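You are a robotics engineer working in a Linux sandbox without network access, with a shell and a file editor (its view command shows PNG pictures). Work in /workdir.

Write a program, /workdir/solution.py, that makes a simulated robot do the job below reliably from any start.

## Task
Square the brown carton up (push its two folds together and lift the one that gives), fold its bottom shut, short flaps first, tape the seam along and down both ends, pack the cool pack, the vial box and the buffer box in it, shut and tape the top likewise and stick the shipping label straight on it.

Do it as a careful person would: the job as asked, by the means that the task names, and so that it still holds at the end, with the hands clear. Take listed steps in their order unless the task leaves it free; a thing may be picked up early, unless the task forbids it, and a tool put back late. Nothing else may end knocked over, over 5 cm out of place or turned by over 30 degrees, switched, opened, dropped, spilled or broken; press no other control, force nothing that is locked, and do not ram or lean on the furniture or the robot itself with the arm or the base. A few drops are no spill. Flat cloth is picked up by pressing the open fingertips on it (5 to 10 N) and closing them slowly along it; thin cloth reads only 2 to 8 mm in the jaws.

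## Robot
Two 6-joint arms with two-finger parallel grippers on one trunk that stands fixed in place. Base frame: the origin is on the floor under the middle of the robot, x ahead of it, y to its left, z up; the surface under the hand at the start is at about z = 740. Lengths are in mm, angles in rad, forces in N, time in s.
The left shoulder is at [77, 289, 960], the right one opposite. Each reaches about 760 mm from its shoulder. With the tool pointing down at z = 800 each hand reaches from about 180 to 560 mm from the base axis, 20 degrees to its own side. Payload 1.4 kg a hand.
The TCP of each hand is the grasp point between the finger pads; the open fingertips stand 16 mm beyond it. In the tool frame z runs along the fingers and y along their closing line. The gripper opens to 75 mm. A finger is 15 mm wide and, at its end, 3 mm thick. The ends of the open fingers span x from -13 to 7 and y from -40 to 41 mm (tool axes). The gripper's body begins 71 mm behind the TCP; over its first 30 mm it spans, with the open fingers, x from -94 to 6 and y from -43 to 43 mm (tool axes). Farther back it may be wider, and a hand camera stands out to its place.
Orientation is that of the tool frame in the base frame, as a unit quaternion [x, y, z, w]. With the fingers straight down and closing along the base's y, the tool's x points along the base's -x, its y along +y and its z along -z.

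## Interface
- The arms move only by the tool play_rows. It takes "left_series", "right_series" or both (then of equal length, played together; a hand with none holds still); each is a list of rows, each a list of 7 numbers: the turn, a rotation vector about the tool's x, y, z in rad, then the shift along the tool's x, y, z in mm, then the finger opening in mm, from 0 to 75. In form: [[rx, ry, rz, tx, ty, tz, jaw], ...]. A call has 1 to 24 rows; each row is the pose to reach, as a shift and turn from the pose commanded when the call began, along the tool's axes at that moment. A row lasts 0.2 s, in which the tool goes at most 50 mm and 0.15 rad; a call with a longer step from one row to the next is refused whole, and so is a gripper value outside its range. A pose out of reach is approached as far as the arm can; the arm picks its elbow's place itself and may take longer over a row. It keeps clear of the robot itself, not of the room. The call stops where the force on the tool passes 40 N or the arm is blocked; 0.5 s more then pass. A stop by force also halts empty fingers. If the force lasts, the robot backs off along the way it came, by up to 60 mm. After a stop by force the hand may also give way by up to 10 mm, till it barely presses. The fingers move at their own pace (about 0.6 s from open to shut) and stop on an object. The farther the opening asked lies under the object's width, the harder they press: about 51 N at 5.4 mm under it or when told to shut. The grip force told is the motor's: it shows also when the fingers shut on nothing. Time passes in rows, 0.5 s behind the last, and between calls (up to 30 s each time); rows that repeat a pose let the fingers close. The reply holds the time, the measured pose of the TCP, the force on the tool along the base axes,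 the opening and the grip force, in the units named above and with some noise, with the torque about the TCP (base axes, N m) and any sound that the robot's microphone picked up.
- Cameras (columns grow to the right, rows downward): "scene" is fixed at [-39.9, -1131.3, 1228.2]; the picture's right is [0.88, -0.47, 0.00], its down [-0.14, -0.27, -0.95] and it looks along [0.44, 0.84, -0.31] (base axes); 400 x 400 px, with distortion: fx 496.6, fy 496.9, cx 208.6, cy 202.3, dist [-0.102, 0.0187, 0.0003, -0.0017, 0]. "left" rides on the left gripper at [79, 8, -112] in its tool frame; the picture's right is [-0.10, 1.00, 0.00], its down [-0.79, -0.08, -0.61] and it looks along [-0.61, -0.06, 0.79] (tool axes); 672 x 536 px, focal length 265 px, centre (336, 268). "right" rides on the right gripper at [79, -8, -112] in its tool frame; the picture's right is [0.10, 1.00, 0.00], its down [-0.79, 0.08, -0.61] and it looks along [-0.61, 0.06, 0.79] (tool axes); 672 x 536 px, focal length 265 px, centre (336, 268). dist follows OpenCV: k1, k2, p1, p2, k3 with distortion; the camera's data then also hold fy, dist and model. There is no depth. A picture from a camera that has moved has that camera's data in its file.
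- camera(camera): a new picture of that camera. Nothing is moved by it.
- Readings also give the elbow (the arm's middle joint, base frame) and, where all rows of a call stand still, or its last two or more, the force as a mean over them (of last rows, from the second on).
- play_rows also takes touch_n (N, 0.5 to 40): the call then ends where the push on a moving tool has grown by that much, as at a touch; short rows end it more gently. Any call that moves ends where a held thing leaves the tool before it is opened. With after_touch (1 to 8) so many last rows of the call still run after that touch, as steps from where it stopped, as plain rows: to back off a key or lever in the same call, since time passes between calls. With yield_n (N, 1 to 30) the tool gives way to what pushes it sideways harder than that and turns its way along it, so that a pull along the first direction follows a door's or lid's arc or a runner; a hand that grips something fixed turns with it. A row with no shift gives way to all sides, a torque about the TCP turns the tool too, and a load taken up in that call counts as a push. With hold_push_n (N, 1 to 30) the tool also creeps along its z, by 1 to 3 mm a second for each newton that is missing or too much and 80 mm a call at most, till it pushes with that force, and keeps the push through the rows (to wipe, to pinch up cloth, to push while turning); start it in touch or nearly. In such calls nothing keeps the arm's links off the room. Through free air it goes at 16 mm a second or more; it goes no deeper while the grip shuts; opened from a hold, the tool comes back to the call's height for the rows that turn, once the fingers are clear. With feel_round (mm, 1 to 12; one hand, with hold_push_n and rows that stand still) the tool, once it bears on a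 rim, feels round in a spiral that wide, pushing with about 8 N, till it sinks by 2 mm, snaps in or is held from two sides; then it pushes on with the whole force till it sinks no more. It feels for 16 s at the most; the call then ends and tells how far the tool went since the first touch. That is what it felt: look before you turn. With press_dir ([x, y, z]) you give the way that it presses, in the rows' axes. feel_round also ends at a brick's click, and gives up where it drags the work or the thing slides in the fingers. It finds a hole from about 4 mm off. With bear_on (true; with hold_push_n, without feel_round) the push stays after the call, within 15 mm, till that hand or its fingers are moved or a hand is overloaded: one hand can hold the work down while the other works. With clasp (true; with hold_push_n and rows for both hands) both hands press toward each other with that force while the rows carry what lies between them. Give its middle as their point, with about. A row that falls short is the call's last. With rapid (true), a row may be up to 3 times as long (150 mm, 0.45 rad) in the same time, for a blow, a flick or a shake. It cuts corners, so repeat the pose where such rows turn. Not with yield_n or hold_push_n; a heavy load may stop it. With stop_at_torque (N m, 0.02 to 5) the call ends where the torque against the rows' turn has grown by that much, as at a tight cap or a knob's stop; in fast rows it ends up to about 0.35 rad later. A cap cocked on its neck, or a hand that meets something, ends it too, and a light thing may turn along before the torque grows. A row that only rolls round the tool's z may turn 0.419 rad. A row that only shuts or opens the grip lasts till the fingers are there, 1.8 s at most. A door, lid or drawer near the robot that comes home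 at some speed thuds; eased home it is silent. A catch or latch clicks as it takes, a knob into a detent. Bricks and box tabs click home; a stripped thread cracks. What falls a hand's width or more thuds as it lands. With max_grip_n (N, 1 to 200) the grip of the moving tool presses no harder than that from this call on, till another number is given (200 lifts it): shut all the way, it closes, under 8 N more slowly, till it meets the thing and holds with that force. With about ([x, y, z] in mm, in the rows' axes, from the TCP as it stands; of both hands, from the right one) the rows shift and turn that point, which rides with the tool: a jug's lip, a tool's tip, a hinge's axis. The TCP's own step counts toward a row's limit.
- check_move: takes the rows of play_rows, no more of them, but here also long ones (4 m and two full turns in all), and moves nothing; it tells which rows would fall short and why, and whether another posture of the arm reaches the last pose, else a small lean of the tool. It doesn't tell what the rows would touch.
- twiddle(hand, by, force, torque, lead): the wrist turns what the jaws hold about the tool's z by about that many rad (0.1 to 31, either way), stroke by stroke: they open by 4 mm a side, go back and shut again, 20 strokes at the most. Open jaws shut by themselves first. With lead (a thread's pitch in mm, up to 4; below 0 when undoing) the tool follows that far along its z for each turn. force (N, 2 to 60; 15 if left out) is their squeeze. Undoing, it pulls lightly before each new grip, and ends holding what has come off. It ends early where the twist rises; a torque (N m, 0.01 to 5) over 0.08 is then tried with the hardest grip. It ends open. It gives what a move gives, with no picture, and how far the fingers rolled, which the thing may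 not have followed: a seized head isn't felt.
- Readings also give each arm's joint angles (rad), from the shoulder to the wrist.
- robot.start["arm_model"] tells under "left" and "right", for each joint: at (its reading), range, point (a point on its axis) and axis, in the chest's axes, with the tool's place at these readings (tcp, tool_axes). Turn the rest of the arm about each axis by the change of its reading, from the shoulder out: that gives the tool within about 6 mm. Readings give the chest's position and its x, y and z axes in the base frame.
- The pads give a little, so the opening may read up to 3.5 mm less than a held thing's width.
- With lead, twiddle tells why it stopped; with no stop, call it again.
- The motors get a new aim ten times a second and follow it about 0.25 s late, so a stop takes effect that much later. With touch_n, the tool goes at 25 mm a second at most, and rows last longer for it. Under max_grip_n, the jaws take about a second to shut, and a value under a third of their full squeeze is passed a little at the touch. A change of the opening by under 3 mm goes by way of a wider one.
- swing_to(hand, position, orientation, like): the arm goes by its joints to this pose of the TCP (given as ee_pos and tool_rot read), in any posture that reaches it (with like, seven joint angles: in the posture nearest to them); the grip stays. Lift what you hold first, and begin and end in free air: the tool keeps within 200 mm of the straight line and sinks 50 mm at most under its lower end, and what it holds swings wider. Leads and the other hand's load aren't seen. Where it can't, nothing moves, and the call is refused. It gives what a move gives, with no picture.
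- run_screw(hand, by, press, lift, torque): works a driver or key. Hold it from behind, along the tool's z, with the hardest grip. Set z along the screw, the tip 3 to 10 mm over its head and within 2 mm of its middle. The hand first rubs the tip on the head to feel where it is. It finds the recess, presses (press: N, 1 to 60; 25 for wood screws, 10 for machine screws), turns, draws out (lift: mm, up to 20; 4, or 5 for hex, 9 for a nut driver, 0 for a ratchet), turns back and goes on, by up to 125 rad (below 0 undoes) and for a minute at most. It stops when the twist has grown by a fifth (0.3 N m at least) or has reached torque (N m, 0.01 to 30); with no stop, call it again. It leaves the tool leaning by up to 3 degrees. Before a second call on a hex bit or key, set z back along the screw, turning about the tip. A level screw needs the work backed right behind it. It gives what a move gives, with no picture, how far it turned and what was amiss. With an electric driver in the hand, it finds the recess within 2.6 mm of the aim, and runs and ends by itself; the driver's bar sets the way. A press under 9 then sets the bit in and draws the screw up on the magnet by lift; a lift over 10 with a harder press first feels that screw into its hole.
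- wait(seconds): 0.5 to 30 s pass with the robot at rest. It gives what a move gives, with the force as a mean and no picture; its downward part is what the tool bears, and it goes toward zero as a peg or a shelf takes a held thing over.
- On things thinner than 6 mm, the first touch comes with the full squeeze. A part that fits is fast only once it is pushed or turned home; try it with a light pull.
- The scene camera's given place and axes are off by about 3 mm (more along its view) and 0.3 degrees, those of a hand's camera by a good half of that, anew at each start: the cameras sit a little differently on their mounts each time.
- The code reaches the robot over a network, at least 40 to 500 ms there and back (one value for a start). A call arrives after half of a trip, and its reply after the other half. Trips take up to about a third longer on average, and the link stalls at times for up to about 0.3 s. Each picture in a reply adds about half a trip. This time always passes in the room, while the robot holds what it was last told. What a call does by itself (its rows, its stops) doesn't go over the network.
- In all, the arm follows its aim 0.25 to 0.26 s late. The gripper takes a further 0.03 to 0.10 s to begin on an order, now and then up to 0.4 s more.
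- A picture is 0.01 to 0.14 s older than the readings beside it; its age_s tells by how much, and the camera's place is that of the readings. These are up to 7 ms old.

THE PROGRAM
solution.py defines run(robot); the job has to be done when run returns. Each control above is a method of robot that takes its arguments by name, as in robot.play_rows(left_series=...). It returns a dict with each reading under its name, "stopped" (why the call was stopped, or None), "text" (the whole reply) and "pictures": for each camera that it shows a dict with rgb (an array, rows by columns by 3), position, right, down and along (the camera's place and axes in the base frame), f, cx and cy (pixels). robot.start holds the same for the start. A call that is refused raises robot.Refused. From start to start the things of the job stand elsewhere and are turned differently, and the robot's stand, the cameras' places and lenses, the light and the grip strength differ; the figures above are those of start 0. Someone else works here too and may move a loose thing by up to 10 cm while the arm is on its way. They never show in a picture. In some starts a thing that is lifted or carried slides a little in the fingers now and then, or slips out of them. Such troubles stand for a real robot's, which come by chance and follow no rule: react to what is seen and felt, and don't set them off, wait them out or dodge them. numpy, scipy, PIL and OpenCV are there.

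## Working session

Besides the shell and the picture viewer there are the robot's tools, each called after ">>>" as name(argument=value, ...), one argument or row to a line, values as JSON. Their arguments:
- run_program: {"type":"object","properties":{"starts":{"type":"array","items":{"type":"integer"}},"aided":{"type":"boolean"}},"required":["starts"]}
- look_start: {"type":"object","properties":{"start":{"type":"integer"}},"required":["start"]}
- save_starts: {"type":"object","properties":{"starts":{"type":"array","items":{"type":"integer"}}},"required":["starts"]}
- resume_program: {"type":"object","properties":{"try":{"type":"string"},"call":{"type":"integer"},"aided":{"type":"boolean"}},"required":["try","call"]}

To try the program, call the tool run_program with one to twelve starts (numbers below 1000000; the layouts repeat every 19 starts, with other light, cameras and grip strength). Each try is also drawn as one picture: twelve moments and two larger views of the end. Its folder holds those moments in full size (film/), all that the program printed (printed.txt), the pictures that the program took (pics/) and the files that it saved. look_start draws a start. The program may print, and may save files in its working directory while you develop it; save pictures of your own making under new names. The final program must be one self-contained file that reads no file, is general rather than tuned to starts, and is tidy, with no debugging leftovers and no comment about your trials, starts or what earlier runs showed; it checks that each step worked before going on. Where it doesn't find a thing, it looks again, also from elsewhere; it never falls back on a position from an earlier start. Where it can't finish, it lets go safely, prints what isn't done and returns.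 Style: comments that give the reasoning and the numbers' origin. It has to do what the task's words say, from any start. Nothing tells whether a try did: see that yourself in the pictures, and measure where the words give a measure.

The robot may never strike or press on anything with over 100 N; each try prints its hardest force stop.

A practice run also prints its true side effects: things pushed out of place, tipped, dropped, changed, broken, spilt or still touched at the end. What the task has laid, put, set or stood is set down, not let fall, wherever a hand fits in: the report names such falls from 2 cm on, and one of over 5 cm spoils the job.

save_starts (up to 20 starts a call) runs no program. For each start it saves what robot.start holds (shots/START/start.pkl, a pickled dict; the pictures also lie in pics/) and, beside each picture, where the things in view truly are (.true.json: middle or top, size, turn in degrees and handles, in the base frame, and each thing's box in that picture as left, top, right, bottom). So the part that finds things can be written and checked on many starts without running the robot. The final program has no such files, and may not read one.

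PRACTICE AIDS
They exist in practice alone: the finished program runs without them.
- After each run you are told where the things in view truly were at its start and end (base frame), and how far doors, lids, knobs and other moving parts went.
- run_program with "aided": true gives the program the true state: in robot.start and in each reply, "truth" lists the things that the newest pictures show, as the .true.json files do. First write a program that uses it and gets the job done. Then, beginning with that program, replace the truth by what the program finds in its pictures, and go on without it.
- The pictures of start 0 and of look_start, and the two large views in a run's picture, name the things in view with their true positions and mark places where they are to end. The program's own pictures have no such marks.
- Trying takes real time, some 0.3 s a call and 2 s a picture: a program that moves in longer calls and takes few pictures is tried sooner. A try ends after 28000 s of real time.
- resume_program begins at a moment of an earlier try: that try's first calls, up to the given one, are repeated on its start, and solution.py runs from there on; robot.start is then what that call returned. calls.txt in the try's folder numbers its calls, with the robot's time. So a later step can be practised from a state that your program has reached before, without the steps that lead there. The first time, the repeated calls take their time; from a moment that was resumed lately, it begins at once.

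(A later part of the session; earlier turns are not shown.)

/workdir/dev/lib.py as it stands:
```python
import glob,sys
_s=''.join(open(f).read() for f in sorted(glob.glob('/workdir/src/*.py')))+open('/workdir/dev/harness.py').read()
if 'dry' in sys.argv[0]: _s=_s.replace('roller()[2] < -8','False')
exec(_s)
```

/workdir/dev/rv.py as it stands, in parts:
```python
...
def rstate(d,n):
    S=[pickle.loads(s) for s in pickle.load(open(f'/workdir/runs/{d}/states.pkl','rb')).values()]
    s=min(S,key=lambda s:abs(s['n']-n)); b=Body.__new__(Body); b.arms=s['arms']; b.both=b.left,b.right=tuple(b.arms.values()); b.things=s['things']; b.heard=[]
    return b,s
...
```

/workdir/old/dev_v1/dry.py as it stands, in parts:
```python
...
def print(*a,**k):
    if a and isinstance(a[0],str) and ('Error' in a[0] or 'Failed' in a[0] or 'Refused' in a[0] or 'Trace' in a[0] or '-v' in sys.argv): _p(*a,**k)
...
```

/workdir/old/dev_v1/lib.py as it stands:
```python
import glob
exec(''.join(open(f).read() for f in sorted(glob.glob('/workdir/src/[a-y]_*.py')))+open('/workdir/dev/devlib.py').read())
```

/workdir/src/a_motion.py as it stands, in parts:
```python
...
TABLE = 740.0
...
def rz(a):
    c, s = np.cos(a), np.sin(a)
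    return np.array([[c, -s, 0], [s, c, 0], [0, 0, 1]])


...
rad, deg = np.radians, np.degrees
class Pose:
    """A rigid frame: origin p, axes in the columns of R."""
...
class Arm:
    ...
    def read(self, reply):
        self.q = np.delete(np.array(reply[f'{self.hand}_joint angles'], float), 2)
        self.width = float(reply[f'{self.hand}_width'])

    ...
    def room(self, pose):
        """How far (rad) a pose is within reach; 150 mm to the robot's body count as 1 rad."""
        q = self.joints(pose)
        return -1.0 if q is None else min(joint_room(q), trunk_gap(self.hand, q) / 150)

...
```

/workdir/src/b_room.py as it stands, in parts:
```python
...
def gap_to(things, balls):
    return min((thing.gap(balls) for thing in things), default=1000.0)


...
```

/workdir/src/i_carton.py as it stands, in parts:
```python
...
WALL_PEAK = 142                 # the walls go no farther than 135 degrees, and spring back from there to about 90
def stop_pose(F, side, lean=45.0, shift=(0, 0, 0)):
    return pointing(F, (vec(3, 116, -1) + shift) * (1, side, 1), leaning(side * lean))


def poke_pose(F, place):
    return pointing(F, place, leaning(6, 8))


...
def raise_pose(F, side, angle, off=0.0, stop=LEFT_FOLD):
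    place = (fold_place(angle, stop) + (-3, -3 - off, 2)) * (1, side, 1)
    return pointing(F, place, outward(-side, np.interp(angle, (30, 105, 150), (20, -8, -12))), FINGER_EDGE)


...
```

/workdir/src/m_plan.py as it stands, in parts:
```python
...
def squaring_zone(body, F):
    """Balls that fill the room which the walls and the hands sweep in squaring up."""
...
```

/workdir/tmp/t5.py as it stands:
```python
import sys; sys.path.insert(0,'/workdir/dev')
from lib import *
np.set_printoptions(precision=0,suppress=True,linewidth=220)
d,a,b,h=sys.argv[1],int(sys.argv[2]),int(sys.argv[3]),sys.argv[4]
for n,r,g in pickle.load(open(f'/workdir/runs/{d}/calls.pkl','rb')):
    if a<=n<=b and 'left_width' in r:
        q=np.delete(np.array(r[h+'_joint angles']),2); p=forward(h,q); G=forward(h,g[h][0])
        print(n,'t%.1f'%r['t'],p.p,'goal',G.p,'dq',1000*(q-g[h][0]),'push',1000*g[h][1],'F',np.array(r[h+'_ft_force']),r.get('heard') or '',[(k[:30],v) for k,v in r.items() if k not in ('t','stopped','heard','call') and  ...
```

```bash
cd /workdir && sed -n 1,27p src/a_motion.py; sed -n 108,483p src/a_motion.py
```

```text
import copy
import functools
import itertools
import re

import cv2
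import numpy as np
from scipy import linalg, ndimage, sparse
from scipy.spatial.distance import cdist
from scipy.spatial.transform import Rotation

# ------------------------------------------------------------------ geometry

TABLE = 740.0
X, Y, Z = np.eye(3)
SIDE = {'left': 1.0, 'right': -1.0}
OTHER = {'left': 'right', 'right': 'left'}


class Failed(Exception):
    """A step did not work and cannot be mended where it stands."""


class Moved(Failed):
    """A thing is no longer where it was measured."""


def axes(z, x):
    """Tool axes with the fingers along z and the camera's side as near to x as can be."""
    z = unit(z)
    y = unit(cross(z, x))
    return np.column_stack([cross(y, z), y, z])


DOWN = axes(-Z, -X)
TIP = vec(-3, 0, 16)    # the middle of the fingers' ends in the tool frame


def pointing(frame, place, turn, point=TIP):
    """The tool pose with the axes `turn` that has its `point` at a place; both are given in a frame."""
    return frame @ Pose(np.asarray(place, float) - turn @ point, turn)


def leaning(left=0.0, back=0.0):
    """Fingers down and the camera toward the robot, with the wrist leaned by so many degrees."""
    return ry(-rad(back)) @ rx(-rad(left)) @ DOWN


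def outward(side, lean):
    """Fingers down and the camera to one side, with the wrist leaned that way."""
    return rx(-side * rad(lean)) @ axes(-Z, side * Y)

# ---------------------------------------------------------------- kinematics
# Link lengths and joint ranges are those of robot.start["arm_model"] with all joints turned
# back to zero. Its third joint is fixed and left out here.

Q_LOW = vec(-2.583, -1.535, 0.035, -1.535, 0.035, -2.059)
Q_HIGH = vec(3.019, 2.059, 3.054, 1.535, 3.106, 2.059)
WRIST_TO_TCP = vec(44, 0, 166.3)


def arm_base(hand):
    return vec(60, 300 * SIDE[hand], 960)


def chain(hand, q):
    """Shoulder, elbow, wrist pitch joint and wrist centre, and the pose of the TCP."""
    s = SIDE[hand]
    R = rz(-s * q[0])
    points = [arm_base(hand) + 20 * R[:, 0]]
    for angle, link in zip(q[1:4], ((0, 0, 264), (-60, 0, 245), (0, 0, 74))):
        R = R @ ry(angle)
        points.append(points[-1] + R @ link)
    R = R @ rx(-s * q[4]) @ ry(q[5]) @ rx(s * np.pi / 2)
    return points, Pose(points[-1] + R @ WRIST_TO_TCP, R)


def forward(hand, q):
    return chain(hand, q)[1]


def inverse(hand, pose):
    """Joint angles in the elbow-up posture, or None where the pose is too far away."""
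    s = SIDE[hand]
    w = pose.p - pose.R @ WRIST_TO_TCP - arm_base(hand)
    yaw = np.arctan2(w[1], w[0])
    M = rz(-yaw) @ pose.R @ rx(-s * np.pi / 2)
    pitch = np.arctan2(-s * M[0, 1], -s * M[2, 1])
    x, z = np.hypot(w[0], w[1]) - 20 - 74 * np.sin(pitch), w[2] - 74 * np.cos(pitch)
    upper, fore = 264.0, np.hypot(60, 245)
    c = (x * x + z * z - upper ** 2 - fore ** 2) / (2 * upper * fore)
    if abs(c) > 1:
        return None
    bend = np.arccos(c)
    shoulder = np.arctan2(x, z) - np.arctan2(fore * np.sin(bend), upper + fore * c)
    elbow = bend + np.arctan2(60, 245)
    return vec(-s * yaw, shoulder, elbow, wrap(pitch - shoulder - elbow),
               np.arccos(np.clip(M[1, 1], -1, 1)), np.arctan2(-s * M[1, 0], s * M[1, 2]))


def joint_room(q):
    """How far (rad) the posture is from a joint's limit or from the stretched elbow."""
    if q is None:
        return -1.0
    return min((q - Q_LOW).min(), (Q_HIGH - q).min(), (q[2] - 0.24) / 2)


def joint_lines(hand, q):
    """The joints' axes, a point on each, and the pose of the TCP."""
    s = SIDE[hand]
    points, tcp = chain(hand, q)
    plane = rz(-s * q[0])
    return (np.array([-s * Z] + [plane[:, 1]] * 3 + [-s * (plane @ ry(q[1:4].sum()))[:, 0], -s * tcp.R[:, 2]]),
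            np.array([arm_base(hand)] + points + [points[3]]), tcp)


def load_torque(hand, q, point, force):
    """Joint torques (N m) that a force (N) at a point of the tool frame makes."""
    directions, origins, tcp = joint_lines(hand, q)
    return cross(directions, tcp @ point - origins) @ force / 1000


def gravity_torque(hand, q):
    """Rough joint torques from the arm's own weight; the calibration fits their scale."""
    directions, origins, tcp = joint_lines(hand, q)
    kilograms = vec(0, 1.2, 1.0, 0.45, 0.4, 0.7)    # of the link beyond each joint
    centres = np.vstack([origins[0], (origins[1:3] + origins[2:4]) / 2, origins[4], origins[4] + 30 * tcp.R[:, 2], tcp @ (-40, 0, -85)])
    levers = np.triu(np.tile(kilograms, (6, 1)))
    return -9.81 * cross(directions, levers @ centres - levers.sum(axis=1)[:, None] * origins)[:, 2] / 1000


# Where a hand camera sits in its tool frame (the task's figures, to one more digit).
def camera_mount(hand):
    s = SIDE[hand]
    u, _, v = np.linalg.svd([[-0.0975 * s, -0.787, -0.6093], [0.9952, -0.077 * s, -0.0597 * s],
                             [0, -0.6122, 0.7907]])
    return Pose((79.2, 7.6 * s, -112.5), u @ v)


MOUNT = {hand: camera_mount(hand) for hand in SIDE}


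class ArmErrors:
    """How the true arm differs from its readings, in mm and mrad: the turn and shift of the
    camera on its mount and of the arm's foot, and for each joint an offset, a sag for each
    N m of weight, and a play toward the last motion and toward the weight."""

    def __init__(self, hand):
        self.hand, self.x = hand, np.zeros(36)

    def foot(self):
        return (Pose() + self.x[9:12]).turned(self.x[6:9] / 1000, arm_base(self.hand) + self.x[9:12])

    def slack(self, weight, lean):
        offset, sag, play, droop = self.x[12:].reshape(4, 6)
        return (offset + sag * weight + play * lean + droop * np.tanh(weight / 0.1)) / 1000

    def tool(self, q, lean, weight):
        return self.foot() @ forward(self.hand, q + self.slack(weight, lean))

    def mount(self):
        nominal = MOUNT[self.hand]
        return Pose(nominal.p + self.x[3:6], rot(self.x[:3] / 1000) @ nominal.R)


# -------------------------------------------------------------------- motion

# Each joint comes to rest about this far (rad) short of its aim, from friction.
FRICTION = vec(4.0, 12.0, 12.0, 8.0, 7.5, 6.5) / 1000
# The joints' stiffness (N m / rad), from the force readings against the lag behind the aim.
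# The force readings themselves are too rough, so forces are made by aiming beyond the contact.
STIFFNESS = vec(80, 75, 80, 17, 13, 12)
OPEN = 75.0


class Arm:
    def __init__(self, hand, reply):
        self.hand, self.side, self.errors = hand, SIDE[hand], ArmErrors(hand)
        self.read(reply)
        self.aim = self.q.copy()        # joints of the commanded pose
        self.goal = self.q.copy()       # joints that the arm is meant to have
        self.lean = np.zeros(6)         # -1..1: the side on which each joint's friction is taken up
        self.friction = FRICTION.copy()
        self.adrift = True              # whether the commanded pose is unknown
        self.trim = np.zeros(6)         # extra aim that took up the last of the way to this place
        self.push = np.zeros(6)         # extra aim with which the tool presses
        self.jaw = float(np.clip(self.width, 0, OPEN))
        self.white = np.ones(3)         # the bare table's colour in this hand's camera
        self.pinching = False           # whether the label hangs from the fingers
        self.hold()

    def hold(self, thing=None, frame=None):
        """Notes what the hand holds, with its frame in the tool frame; or that it is empty."""
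        self.thing, self.grasp = thing, frame
        self.held = placed(frame, thing.balls()) if thing else np.zeros((0, 4))

    def read(self, reply):
        self.q = np.delete(np.array(reply[f'{self.hand}_joint angles'], float), 2)
        self.width = float(reply[f'{self.hand}_width'])

    def burden(self, q):
        """The joint torques from what the hand holds."""
        if not self.thing:
            return np.zeros(6)
        return load_torque(self.hand, q, self.grasp @ self.thing.balance, -self.thing.weight * Z)

    def weight(self, q):
        return gravity_torque(self.hand, q) + self.burden(q)

    def tool(self, q, lean=0.0):
        return self.errors.tool(q, lean, self.weight(q))

    def joints(self, pose):
        """The readings at which the tool truly has this pose."""
        q = inverse(self.hand, self.errors.foot().inv() @ pose)
        return None if q is None else q - self.errors.slack(self.weight(q), 0.0)

    def reach(self, pose):
        q = self.joints(pose)
        if joint_room(q) < 0:
            raise Failed(f'the {self.hand} arm does not reach {np.round(pose.p)}')
        return q

    @property
    def pose(self):
        return self.tool(self.q, self.lean)

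    @property
    def meant(self):
        return self.tool(self.goal)

    @property
    def busy(self):
        return bool(self.thing) or self.pinching or self.push.any()

    def room(self, pose):
        """How far (rad) a pose is within reach; 150 mm to the robot's body count as 1 rad."""
        q = self.joints(pose)
        return -1.0 if q is None else min(joint_room(q), trunk_gap(self.hand, q) / 150)

    def eased(self, pose, room=0.08):
        """The pose, with the wrist leaned toward the shoulder, or away from it, as far as reaching it needs."""
        axis = unit(cross(pose.p - arm_base(self.hand), Z))
        for lean in rad(sorted(range(-40, 61, 4), key=lambda lean: abs(lean - 1))):
            leaned = pose.turned(axis * lean, pose.p)
            if self.room(leaned) > room:
                return leaned
        return pose

    def carrying(self, frame):
        """The tool pose that puts the held thing at this frame."""
        return frame @ self.grasp.inv()

    def effort(self, q, force, at):
        """The extra aim with which the tool's point `at` exerts a force (N) without giving way."""
        return load_torque(self.hand, q, at, np.asarray(force, float)) / STIFFNESS

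    def line(self, poses, step=30.0, turn=0.11):
        """Joint rows that take the tool straight from pose to pose."""
        rows, last = [], self.meant
        for pose in poses:
            far, angle = last.gap(pose)
            n = max(1, int(np.ceil(max(far / step, angle / turn) - 1e-6)))
            rows += [self.reach(last.toward(pose, t)) for t in np.arange(1, n + 1) / n]
            last = pose
        return rows


class Body:
    """Both arms, moved in true coordinates."""

    def __init__(self, robot):
        self.robot = robot
        self.arms = {hand: Arm(hand, robot.start) for hand in SIDE}
        self.both = self.left, self.right = tuple(self.arms.values())
        self.things = {}                # what stands on the table, by name
        self.heard = []                 # the sounds since the list was last cleared

    def take(self, reply):
        for arm in self.both:
            arm.read(reply)
        if reply.get('heard'):
            self.heard.append(str(reply['heard']))
        return reply

    def anchor(self, *arms):
        """The commanded poses are not among the readings, so command the present ones anew."""
        for arm in arms:
            pose, arm.adrift = forward(arm.hand, arm.q), False
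            try:
                self.take(self.robot.swing_to(
                    hand=arm.hand, position=pose.p.tolist(), like=np.insert(arm.q, 2, 0).tolist(),
                    orientation=Rotation.from_matrix(pose.R).as_quat().tolist()))
            except self.robot.Refused:
                arm.adrift = True       # too near the robot's own parts: try again before the next move
            arm.aim = inverse(arm.hand, pose)
            arm.goal, arm.lean, arm.trim, arm.push = arm.aim.copy(), np.zeros(6), np.zeros(6), np.zeros(6)

    def play(self, paths, jaws=None, pushes=None, **options):
        """Plays joint rows ({arm: rows}) together. jaws gives an arm's opening and pushes its
        effort, as one value or one for each row. Raises Failed if the robot stops."""
        self.anchor(*[arm for arm in paths if arm.adrift])
        count = max(len(rows) for rows in paths.values())

        def per_row(values, dims):
            values = np.array(values, float)
            values = values[None] if values.ndim < dims else values
            at = np.linspace(0, len(values) - 1, count) if len(values) > 1 else np.zeros(count)
            low = np.floor(at).astype(int)
            part = (at - low).reshape((-1,) + (1,) * (dims - 1))
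            return values[low] * (1 - part) + values[np.minimum(low + 1, len(values) - 1)] * part

        plans = {}
        for arm, rows in paths.items():
            lean, last, plan = arm.lean, arm.goal, [np.r_[arm.aim, arm.goal, arm.lean, arm.push, arm.jaw]]
            for goal, push, jaw in zip(per_row(rows, 2), per_row((pushes or {}).get(arm, arm.push), 2),
                                       per_row((jaws or {}).get(arm, arm.jaw), 1)):
                lean = np.clip(lean + (goal - last) / 0.002, -1, 1)
                aim = goal + arm.friction * lean + arm.trim + push - arm.burden(goal) / STIFFNESS
                plan.append(np.r_[np.clip(aim, Q_LOW + 0.002, Q_HIGH - 0.002), goal, lean, push, jaw])
                last = goal
            plans[arm] = np.array(plan)

        # Split any row that would pass the limits of 50 mm and 0.15 rad.
        steps = {arm: [] for arm in plans}
        for i in range(count):
            gaps = [forward(arm.hand, plan[i, :6]).gap(forward(arm.hand, plan[i + 1, :6]))
                    for arm, plan in plans.items()]
            n = int(np.max(np.array(gaps) / (46, 0.138))) + 1
            for arm, plan in plans.items():
                part = np.linspace(plan[i], plan[i + 1], n + 1)[1:]
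                part[:, 24] = plan[i + 1, 24]
                steps[arm] += list(part)

        total = len(next(iter(steps.values())))
        for part in np.array_split(np.arange(total), -(-total // 24)):
            series = {}
            for arm in plans:
                start = forward(arm.hand, arm.aim).inv()
                rows = [(start @ forward(arm.hand, steps[arm][i][:6]), steps[arm][i][24]) for i in part]
                series[arm.hand + '_series'] = [[*map(float, rotvec(pose.R)), *map(float, pose.p), float(jaw)]
                                                for pose, jaw in rows]
            reply = self.take(self.robot.play_rows(**series, **options))
            for arm in plans:
                last = steps[arm][part[-1]]
                arm.aim, arm.goal, arm.lean, arm.push = last[:24].reshape(4, 6).copy()
                arm.jaw = last[24]
            # A row that falls short by a hair or by a slight turn alone does no harm.
            why = reply['stopped'] or any(float(mm) > 2 or float(turn) > 0.1 for mm, turn in re.findall(
                r'short by ([\d.]+) mm and ([\d.]+) rad', reply['text'])) and 'out of reach'
            if why:
                self.anchor(*self.both)
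                raise Failed(f'the move was stopped: {why}')

    def move(self, ways, step=30.0, jaws=None):
        """Takes hands straight through poses ({arm: poses}), pressing on nothing."""
        self.play({arm: arm.line(poses, step) for arm, poses in ways.items()}, jaws, {arm: np.zeros(6) for arm in ways})

    def fingers(self, arm, jaw, rows=3, **options):
        self.play({arm: [arm.goal] * rows}, {arm: jaw}, **options)

    def wait(self, seconds):
        self.take(self.robot.wait(seconds=seconds))

    def settle(self, *arms, within=1.2, tries=3):
        """In free air: take up what friction and load have left of the way to the goal."""
        for _ in range(tries):
            off = [arm for arm in arms if max(arm.pose.gap(arm.meant) / vec(within, within / 120)) > 1]
            if not off:
                return
            turned = {}
            for arm in off:
                miss = (arm.goal - arm.q) * (np.abs(arm.goal - arm.q) > 0.0015)
                turned[arm] = miss * arm.lean < -0.001
                arm.lean = np.where(miss, np.sign(miss), arm.lean)
                # No more than friction and weight can explain, in case the hand is not free after all.
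                arm.trim = np.clip(arm.trim + miss, -0.04, 0.04)
            self.play({arm: [arm.goal] * 2 for arm in off})
            for arm in off:     # a joint that has turned back is now off by twice the error in its friction
                friction = np.clip(arm.friction + 0.4 * turned[arm] * (arm.goal - arm.q) * arm.lean, FRICTION / 4, 2 * FRICTION)
                arm.trim, arm.friction = arm.trim + (arm.friction - friction) * arm.lean, friction
        if any(arm.pose.gap(arm.meant)[0] > 12 for arm in arms):
            self.anchor(*arms)
            raise Failed('a hand does not get to its place')

    def press(self, plans, jaws=None):
        """Takes hands through poses while they exert forces. plans gives for each arm a point of
        its tool and a list of (pose, force), one for each row."""
        paths = {arm: [arm.reach(pose) for pose, _ in rows] for arm, (_, rows) in plans.items()}
        self.play(paths, jaws, {arm: [arm.effort(q, force, point) for q, (_, force) in zip(paths[arm], rows)]
                                for arm, (point, rows) in plans.items()})

    def follow(self, plans, extra):
        """Like press, but every three rows it adds half of the level force that the lag shows
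        to be missing, up to 4 N. `extra` keeps that force for each arm."""
        for first in range(0, len(next(iter(plans.values()))[1]), 3):
            self.press({arm: (point, [(pose, force + extra[arm]) for pose, force in rows[first:first + 3]])
                        for arm, (point, rows) in plans.items()})
            for arm, (point, _) in plans.items():
                torques = np.array([load_torque(arm.hand, arm.q, point, way) for way in (X, Y)])
                lag = (arm.meant @ point - arm.pose @ point)[:2]
                force = extra[arm] + 0.5 * np.r_[np.linalg.solve(1000 * (torques / STIFFNESS) @ torques.T, lag), 0]
                extra[arm] = force * min(1, 4 / (np.linalg.norm(force) + 1e-9))
```

```bash
cd /workdir && python3 tmp/t5.py 076_start14 252 254 left | cut -c1-520;  python3 tmp/t5.py 076_start14 298 300 left | cut -c1-520; cat src/b_room.py
```

```text
252 t503.8 [275. 150. 750.] goal [274. 150. 750.] dq [-0.  1. -3. -3.  3.  0.] push [  0.  34.   9. -12. 125. -29.] F [-2. -0.  0.]  []
253 t504.7 [275. 150. 750.] goal [275. 151. 749.] dq [-1.  1. -1. -2. -5.  2.] push [0. 0. 0. 0. 0. 0.] F [-0.  0. -0.]  []
254 t506.1 [270. 167. 781.] goal [275. 151. 749.] dq [ -22.  -72. -148.  445.   80.  -45.] push [0. 0. 0. 0. 0. 0.] F [-2. -1. -3.]  [('left joints allow a turn about', [2.443, -1.92])]
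298 t597.9 [256. 164. 789.] goal [261. 157. 764.] dq [ -40. -104.   -7.  172.  -11.  -11.] push [0. 0. 0. 0. 0. 0.] F [-0.  0.  0.]  []
299 t598.8 [256. 164. 789.] goal [257. 164. 789.] dq [-2.  0.  2.  2.  0.  2.] push [0. 0. 0. 0. 0. 0.] F [-1. -1. -0.]  []
300 t600.2 [252. 180. 818.] goal [257. 164. 789.] dq [ -66. -119.  -22.  215.   -2.  -96.] push [0. 0. 0. 0. 0. 0.] F [ 1. -1. -4.]  [('left joints allow a turn about', [2.443, -1.92])]


# ----------------------------------------------------------------- clearance

def finger_corners(jaw, side):
    """A finger is a pyramid: 16 x 3 mm at its end, 96 x 33 mm at its root, 82 mm farther back."""
    return np.array([(x, side * (jaw / 2 + y), z) for z, back, thick in ((16, -10, 3), (-66, -90, 33))
                     for x in (back, 6) for y in (0, thick)], float)


def corners(low, high):
    return np.array(list(itertools.product(*zip(low, high))), float)


def balls_along(a, b, radius):
    count = int(np.linalg.norm(b - a) / 30) + 2
    return np.append(a, radius) + np.arange(count)[:, None] * np.append(b - a, 0) / (count - 1)


@functools.lru_cache(maxsize=100)
def hand_balls(jaw):
    """Balls (x, y, z, radius) in the tool frame that cover fingers, rails, housing and camera."""
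    ends = np.vstack([finger_corners(jaw, side).reshape(2, 4, 3).transpose(1, 0, 2) for side in (-1, 1)])
    rails = [balls_along(vec(x, -40, -78), vec(x, 40, -78), 12) for x in (-80, -42, -4)]
    return np.vstack([balls_along(tip, root, 1) for tip, root in ends] + rails + [
        balls_along(vec(-44, 0, -110), vec(-44, 0, -175), 35), balls_along(vec(0, 0, -135), vec(55, 0, -135), 13),
        [(84, 0, -122, 31)]])


def placed(pose, balls):
    return np.hstack([pose @ balls[:, :3], balls[:, 3:]])


def link_balls(hand, q):
    """Balls that cover the upper arm, the forearm, the wrist and the motor that stands out of it."""
    (shoulder, elbow, pitch, wrist), _ = chain(hand, q)
    plane = rz(-SIDE[hand] * q[0])
    knee = pitch - 245 * (plane @ ry(q[1] + q[2]))[:, 2]
    motor = wrist - 60 * (plane @ ry(q[1:4].sum()))[:, 0]
    return np.vstack([balls_along(shoulder, elbow, 42), balls_along(elbow, knee, 45), balls_along(knee, pitch, 36),
                      balls_along(pitch, wrist, 40), [(*motor, 36)]])


def arm_balls(arm, q, jaw=None):
    """The arm at these readings, with what it holds."""
    hand = np.vstack([hand_balls(arm.jaw if jaw is None else jaw), arm.held])
    return np.vstack([placed(arm.errors.foot(), link_balls(arm.hand, q)), placed(arm.tool(q), hand)])


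def ball_gap(a, b):
    return (cdist(a[:, :3], b[:, :3]) - a[:, 3:] - b[:, 3]).min()


class Block:
    """An obstacle between two corners given in its own frame, widened in x and y by a rounded rim."""

    def __init__(self, frame, low, high, rim=0.0):
        self.frame, self.low, self.high, self.rim = frame, vec(*low), vec(*high), rim

    def gaps(self, balls):
        def joined(a, b):       # the signed distance from a corner, given those from its two faces
            return np.hypot(np.maximum(a, 0), np.maximum(b, 0)) + np.minimum(np.maximum(a, b), 0)
        points = (balls[:, :3] - self.frame.p) @ self.frame.R
        x, y, z = np.maximum(self.low - points, points - self.high).T
        return joined(joined(x, y) - self.rim, z) - balls[:, 3]

    def gap(self, balls):
        return self.gaps(balls).min()

    def balls(self):
        """Points along its lower and upper edges."""
        ring = np.array([self.low, (self.high[0], *self.low[1:]), (*self.high[:2], self.low[2]), (self.low[0], self.high[1], self.low[2])])
        points = []
        for k, (a, b) in enumerate(zip(ring, np.roll(ring, -1, axis=0))):
            out = rz(k * np.pi / 2) @ -Y * self.rim
            points += list(np.linspace(a, b, int(np.linalg.norm(b - a) / 22) + 2) + out)
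            points += [b + rz(turn) @ out for turn in rad((22, 45, 68)) if self.rim]
        points = np.vstack([points, np.array(points) + Z * (self.high[2] - self.low[2])])
        return np.c_[self.frame @ points, np.zeros(len(points))]


TABLE_TOP = Block(Pose(), (140, -2000, 0), (2000, 2000, TABLE))
# The robot's body and the arms' feet, as far out as check_move refuses to go.
TRUNK = [Block(Pose(), (-100, -440, 0), (165, 440, 872))] + [Block(Pose(), (60, y, 0), (60, y, 1000), 60) for y in (-300, 300)]
# Till the table has been surveyed: things up to 90 mm high anywhere, and a leaflet that leans
# back by 28 degrees from a line 520 mm ahead.
UNSEEN = {'things': Block(Pose(), (140, -2000, 0), (2000, 2000, TABLE + 90)),
          'leaflet': Block(Pose((520, 0, TABLE), ry(rad(28))), (0, -2000, -100), (500, 2000, 330))}


def gap_to(things, balls):
    return min((thing.gap(balls) for thing in things), default=1000.0)


def guarded_balls(hand, q):
    """The arm as the robot's guard sees it: by its readings, and with the fingers open."""
    return np.vstack([link_balls(hand, q), placed(forward(hand, q), hand_balls(OPEN))])


def trunk_gap(hand, q):
    return gap_to(TRUNK, guarded_balls(hand, q)[10:])


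def arms_gap(joints):
    """The gap (mm) between the arms at these readings ({arm: q}). The guard stops them at 22 mm or less."""
    return ball_gap(*[np.vstack([guarded_balls(arm.hand, q), placed(arm.tool(q), arm.held)]) for arm, q in joints.items()])


def clearance(body, arm, q, jaw=None, alone=False):
    """The least gap (mm) to the table, the things on it, the robot's body and, unless alone, its other arm."""
    other = body.arms[OTHER[arm.hand]]
    return min(gap_to([TABLE_TOP, *body.things.values()], arm_balls(arm, q, jaw)[4:]), trunk_gap(arm.hand, q),
               1000 if alone else arms_gap({arm: q, other: other.goal}) - 22)


def rest_pose(hand):
    return Pose((330, 420 * SIDE[hand], 1020), ry(-rad(28)) @ DOWN)


def route(body, arm, pose, jaw=None, margin=20.0):
    """Joint rows to a pose through free air: direct, or by way of raised poses. Near its ends
    the way may be as tight as the ends themselves."""
    start, end = arm.goal, arm.reach(pose)
    jaw = max(arm.jaw, jaw or 0)

    def raised(q, rise):
        return arm.joints(arm.eased(arm.tool(q) + rise * Z))

    def ways():
        yield []
        for rise in (50, 110, 190):
            yield from ([raised(end, rise)], [raised(start, rise)], [raised(start, rise), raised(end, rise)])
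        rest = arm.joints(rest_pose(arm.hand))
        yield from ([rest], [raised(start, 100), rest, raised(end, 100)])

    tight = [clearance(body, arm, q, jaw) - 3 for q in (start, end)]
    best = -np.inf, None
    for way in ways():
        if all(joint_room(q) > 0.02 for q in way):
            stops = [start] + way + [end]
            path = np.vstack([np.linspace(a, b, int(np.abs(b - a).max() / 0.1) + 2)[1:] for a, b in zip(stops, stops[1:])])
            spare = min(clearance(body, arm, q, jaw)
                        - min(margin, tight[0] + 40 * np.abs(q - start).max(), tight[1] + 40 * np.abs(q - end).max())
                        for q in path)
            best = max(best, (spare, path), key=lambda option: option[0])
            if spare >= 0:
                break
    if best[0] < -0.75 * margin:
        raise Failed(f'the {arm.hand} arm finds no free way to {np.round(pose.p)}')
    return list(best[1])


def travel(body, poses, jaw=None):
    """Takes hands through free air to poses ({arm: pose}): together where their ways keep apart,
    else in turn. An idle arm that is in the way goes to its rest."""
    def play(paths, jaw):
        for arm in paths:
            arm.trim = np.zeros(6)
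        body.play(paths, None if jaw is None else {arm: jaw for arm in paths}, {arm: np.zeros(6) for arm in paths})

    def free_route(arm):
        other = body.arms[OTHER[arm.hand]]
        try:
            rows = route(body, arm, poses[arm], jaw)
        except Failed:
            return None
        return rows if arms_gap({arm: rows[-1], other: other.goal}) > 30 else None

    paths = {arm: free_route(arm) for arm in poses}
    if len(poses) == 2 and all(paths.values()) and all(
            arms_gap({arm: rows[round(t * (len(rows) - 1))] for arm, rows in paths.items()}) > 40 for t in np.linspace(0.05, 1, 15)):
        return play(paths, jaw)
    first, *second = sorted(poses, key=lambda arm: not paths[arm])
    other = body.arms[OTHER[first.hand]]
    if not paths[first] and not other.busy:
        play({other: route(body, other, rest_pose(other.hand))}, None)
    play({first: paths[first] or route(body, first, poses[first], jaw)}, jaw)
    if second:
        play({other: route(body, other, poses[other], jaw)}, jaw)


def rest(body, *arms):
    travel(body, {arm: rest_pose(arm.hand) for arm in arms})
```

```bash
cd /workdir && cat tmp/t14.py | head -30; cat > tmp/t17.py <<'E'
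__name__='x'
exec(open('/workdir/tmp/t14.py').read())
b,s=rstate('076_start14',69)
np.set_printoptions(precision=2,suppress=True,linewidth=220)
for x in (283,298,313):
  for y in (-10,15,45):
    for yaw in (-20,-10,0,7):
        F=Pose((x,y,TABLE),rz(rad(yaw)))
        L=[b.left.room(p) for p in (stop_pose(F,1),stop_pose(F,1,50,(0,25,8)),stop_pose(F,1,50,(0,80,50)),stop_pose(F,1,30,(0,130,140)))]
        R=[b.right.room(p) for p in (poke_pose(F,(3,-280,1)),raise_pose(F,1,15,22),raise_pose(F,1,WALL_PEAK))]
        fixed=[b.things['label'],b.things['leaflet']]
        print(x,y,yaw,np.array(L),np.array(R),'gap %.0f'%gap_to(fixed,squaring_zone(b,F)))
E
python3 tmp/t17.py
```

```text
exec(open('/workdir/dev/rv.py').read())
def rplan(d,s):
    plan=Plan.__new__(Plan); vars(plan).update(s['plan']); plan.ground=Ground.__new__(Ground); plan.ground.grid=whole_table()
    room,plan.zone=pickle.load(open(f'/workdir/runs/{d}/plan.pkl','rb')); plan.ground.room=room.astype(np.float32); return plan
def chart(b,plan,extra=()):
    im=np.dstack([np.uint8(plan.ground.room>0)*120]*3)
    def dots(balls,c):
        for p,r in zip(plan.ground.cells(balls),balls[:,3]): cv2.circle(im,(int(p[1]),int(p[0])),int(r/2),c,1)
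    dots(plan.zone,(200,80,80))
    for k,t in b.things.items(): dots(placed(t.frame,t.balls()) if isinstance(t,Shape) else t.balls(),(0,255,0) if k in ITEMS else (255,255,0))
    for e in extra: dots(e,(0,200,255))
    return cv2.resize(im[::-1,::-1],None,fx=1.6,fy=1.6)
if __name__=='__main__':
    d='075_start15'; b,s=rstate(d,156); plan=rplan(d,s)
    for k in ITEMS: print(k,b.things[k].frame.p,deg(b.things[k].x[2]),b.things[k].gap(plan.zone),packable(b,plan,k),len(item_grips(b,b.things[k],others(b,k))))
    save([chart(b,plan)],1)
283 -10 -20 [0.61 0.67 0.41 0.21] [-0.21 -0.31  0.33] gap 82
283 -10 -10 [0.35 0.38 0.46 0.38] [-0.22 -0.04  0.35] gap 51
283 -10 0 [0.09 0.09 0.11 0.39] [-0.08  0.27  0.35] gap 16
283 -10 7 [-0.08 -0.1  -0.09  0.14] [0.15 0.17 0.3 ] gap -1
283 15 -20 [0.61 0.66 0.34 0.17] [-0.21 -0.32  0.27] gap 90
283 15 -10 [0.34 0.38 0.46 0.34] [-0.21 -0.04  0.29] gap 55
283 15 0 [0.09 0.09 0.11 0.4 ] [-0.08  0.31  0.32] gap 18
283 15 7 [-0.08 -0.11 -0.08  0.14] [0.15 0.26 0.3 ] gap -1
283 45 -20 [0.61 0.57 0.26 0.13] [-0.2  -0.33  0.17] gap 100
283 45 -10 [0.34 0.38 0.46 0.28] [-0.21 -0.04  0.19] gap 62
283 45 0 [0.09 0.09 0.11 0.41] [-0.08  0.31  0.22] gap 29
283 45 7 [-0.08 -0.11 -0.08  0.19] [0.15 0.38 0.25] gap 9
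298 -10 -20 [0.71 0.67 0.36 0.17] [-0.21 -0.26  0.31] gap 68
298 -10 -10 [0.44 0.48 0.55 0.36] [-0.22  0.06  0.33] gap 36
298 -10 0 [0.19 0.19 0.2  0.49] [0.02 0.27 0.36] gap 2
298 -10 7 [ 0.02 -0.   -0.02  0.24] [0.25 0.17 0.39] gap -4
298 15 -20 [0.71 0.6  0.29 0.14] [-0.21 -0.26  0.24] gap 76
298 15 -10 [0.44 0.48 0.55 0.32] [-0.21  0.06  0.26] gap 41
298 15 0 [0.19 0.19 0.2  0.46] [0.02 0.38 0.3 ] gap 4
298 15 7 [ 0.02 -0.01 -0.02  0.24] [0.25 0.26 0.33] gap -4
298 45 -20 [0.7  0.52 0.21 0.09] [-0.2  -0.26  0.13] gap 86
298 45 -10 [0.44 0.48 0.47 0.26] [-0.21  0.06  0.16] gap 48
298 45 0 [0.19 0.19 0.21 0.4 ] [0.02 0.41 0.2 ] gap 15
298 45 7 [ 0.02 -0.01 -0.01  0.28] [0.25 0.38 0.23] gap -1
313 -10 -20 [0.69 0.62 0.31 0.13] [-0.21 -0.19  0.28] gap 53
313 -10 -10 [0.54 0.58 0.63 0.33] [-0.19  0.16  0.31] gap 22
313 -10 0 [0.29 0.29 0.3  0.5 ] [0.12 0.28 0.34] gap -1
313 -10 7 [0.12 0.1  0.07 0.34] [0.35 0.18 0.37] gap -16
313 15 -20 [0.69 0.55 0.24 0.09] [-0.21 -0.2   0.2 ] gap 62
313 15 -10 [0.54 0.58 0.54 0.29] [-0.19  0.16  0.23] gap 27
313 15 0 [0.29 0.29 0.3  0.45] [0.12 0.38 0.27] gap -1
313 15 7 [0.12 0.09 0.07 0.34] [0.35 0.27 0.3 ] gap -7
313 45 -20 [0.65 0.46 0.16 0.05] [-0.21 -0.2   0.09] gap 72
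313 45 -10 [0.54 0.58 0.44 0.24] [-0.19  0.16  0.12] gap 34
313 45 0 [0.29 0.29 0.3  0.39] [0.12 0.5  0.16] gap 1
313 45 7 [0.12 0.09 0.07 0.38] [0.35 0.37 0.2 ] gap -4
```

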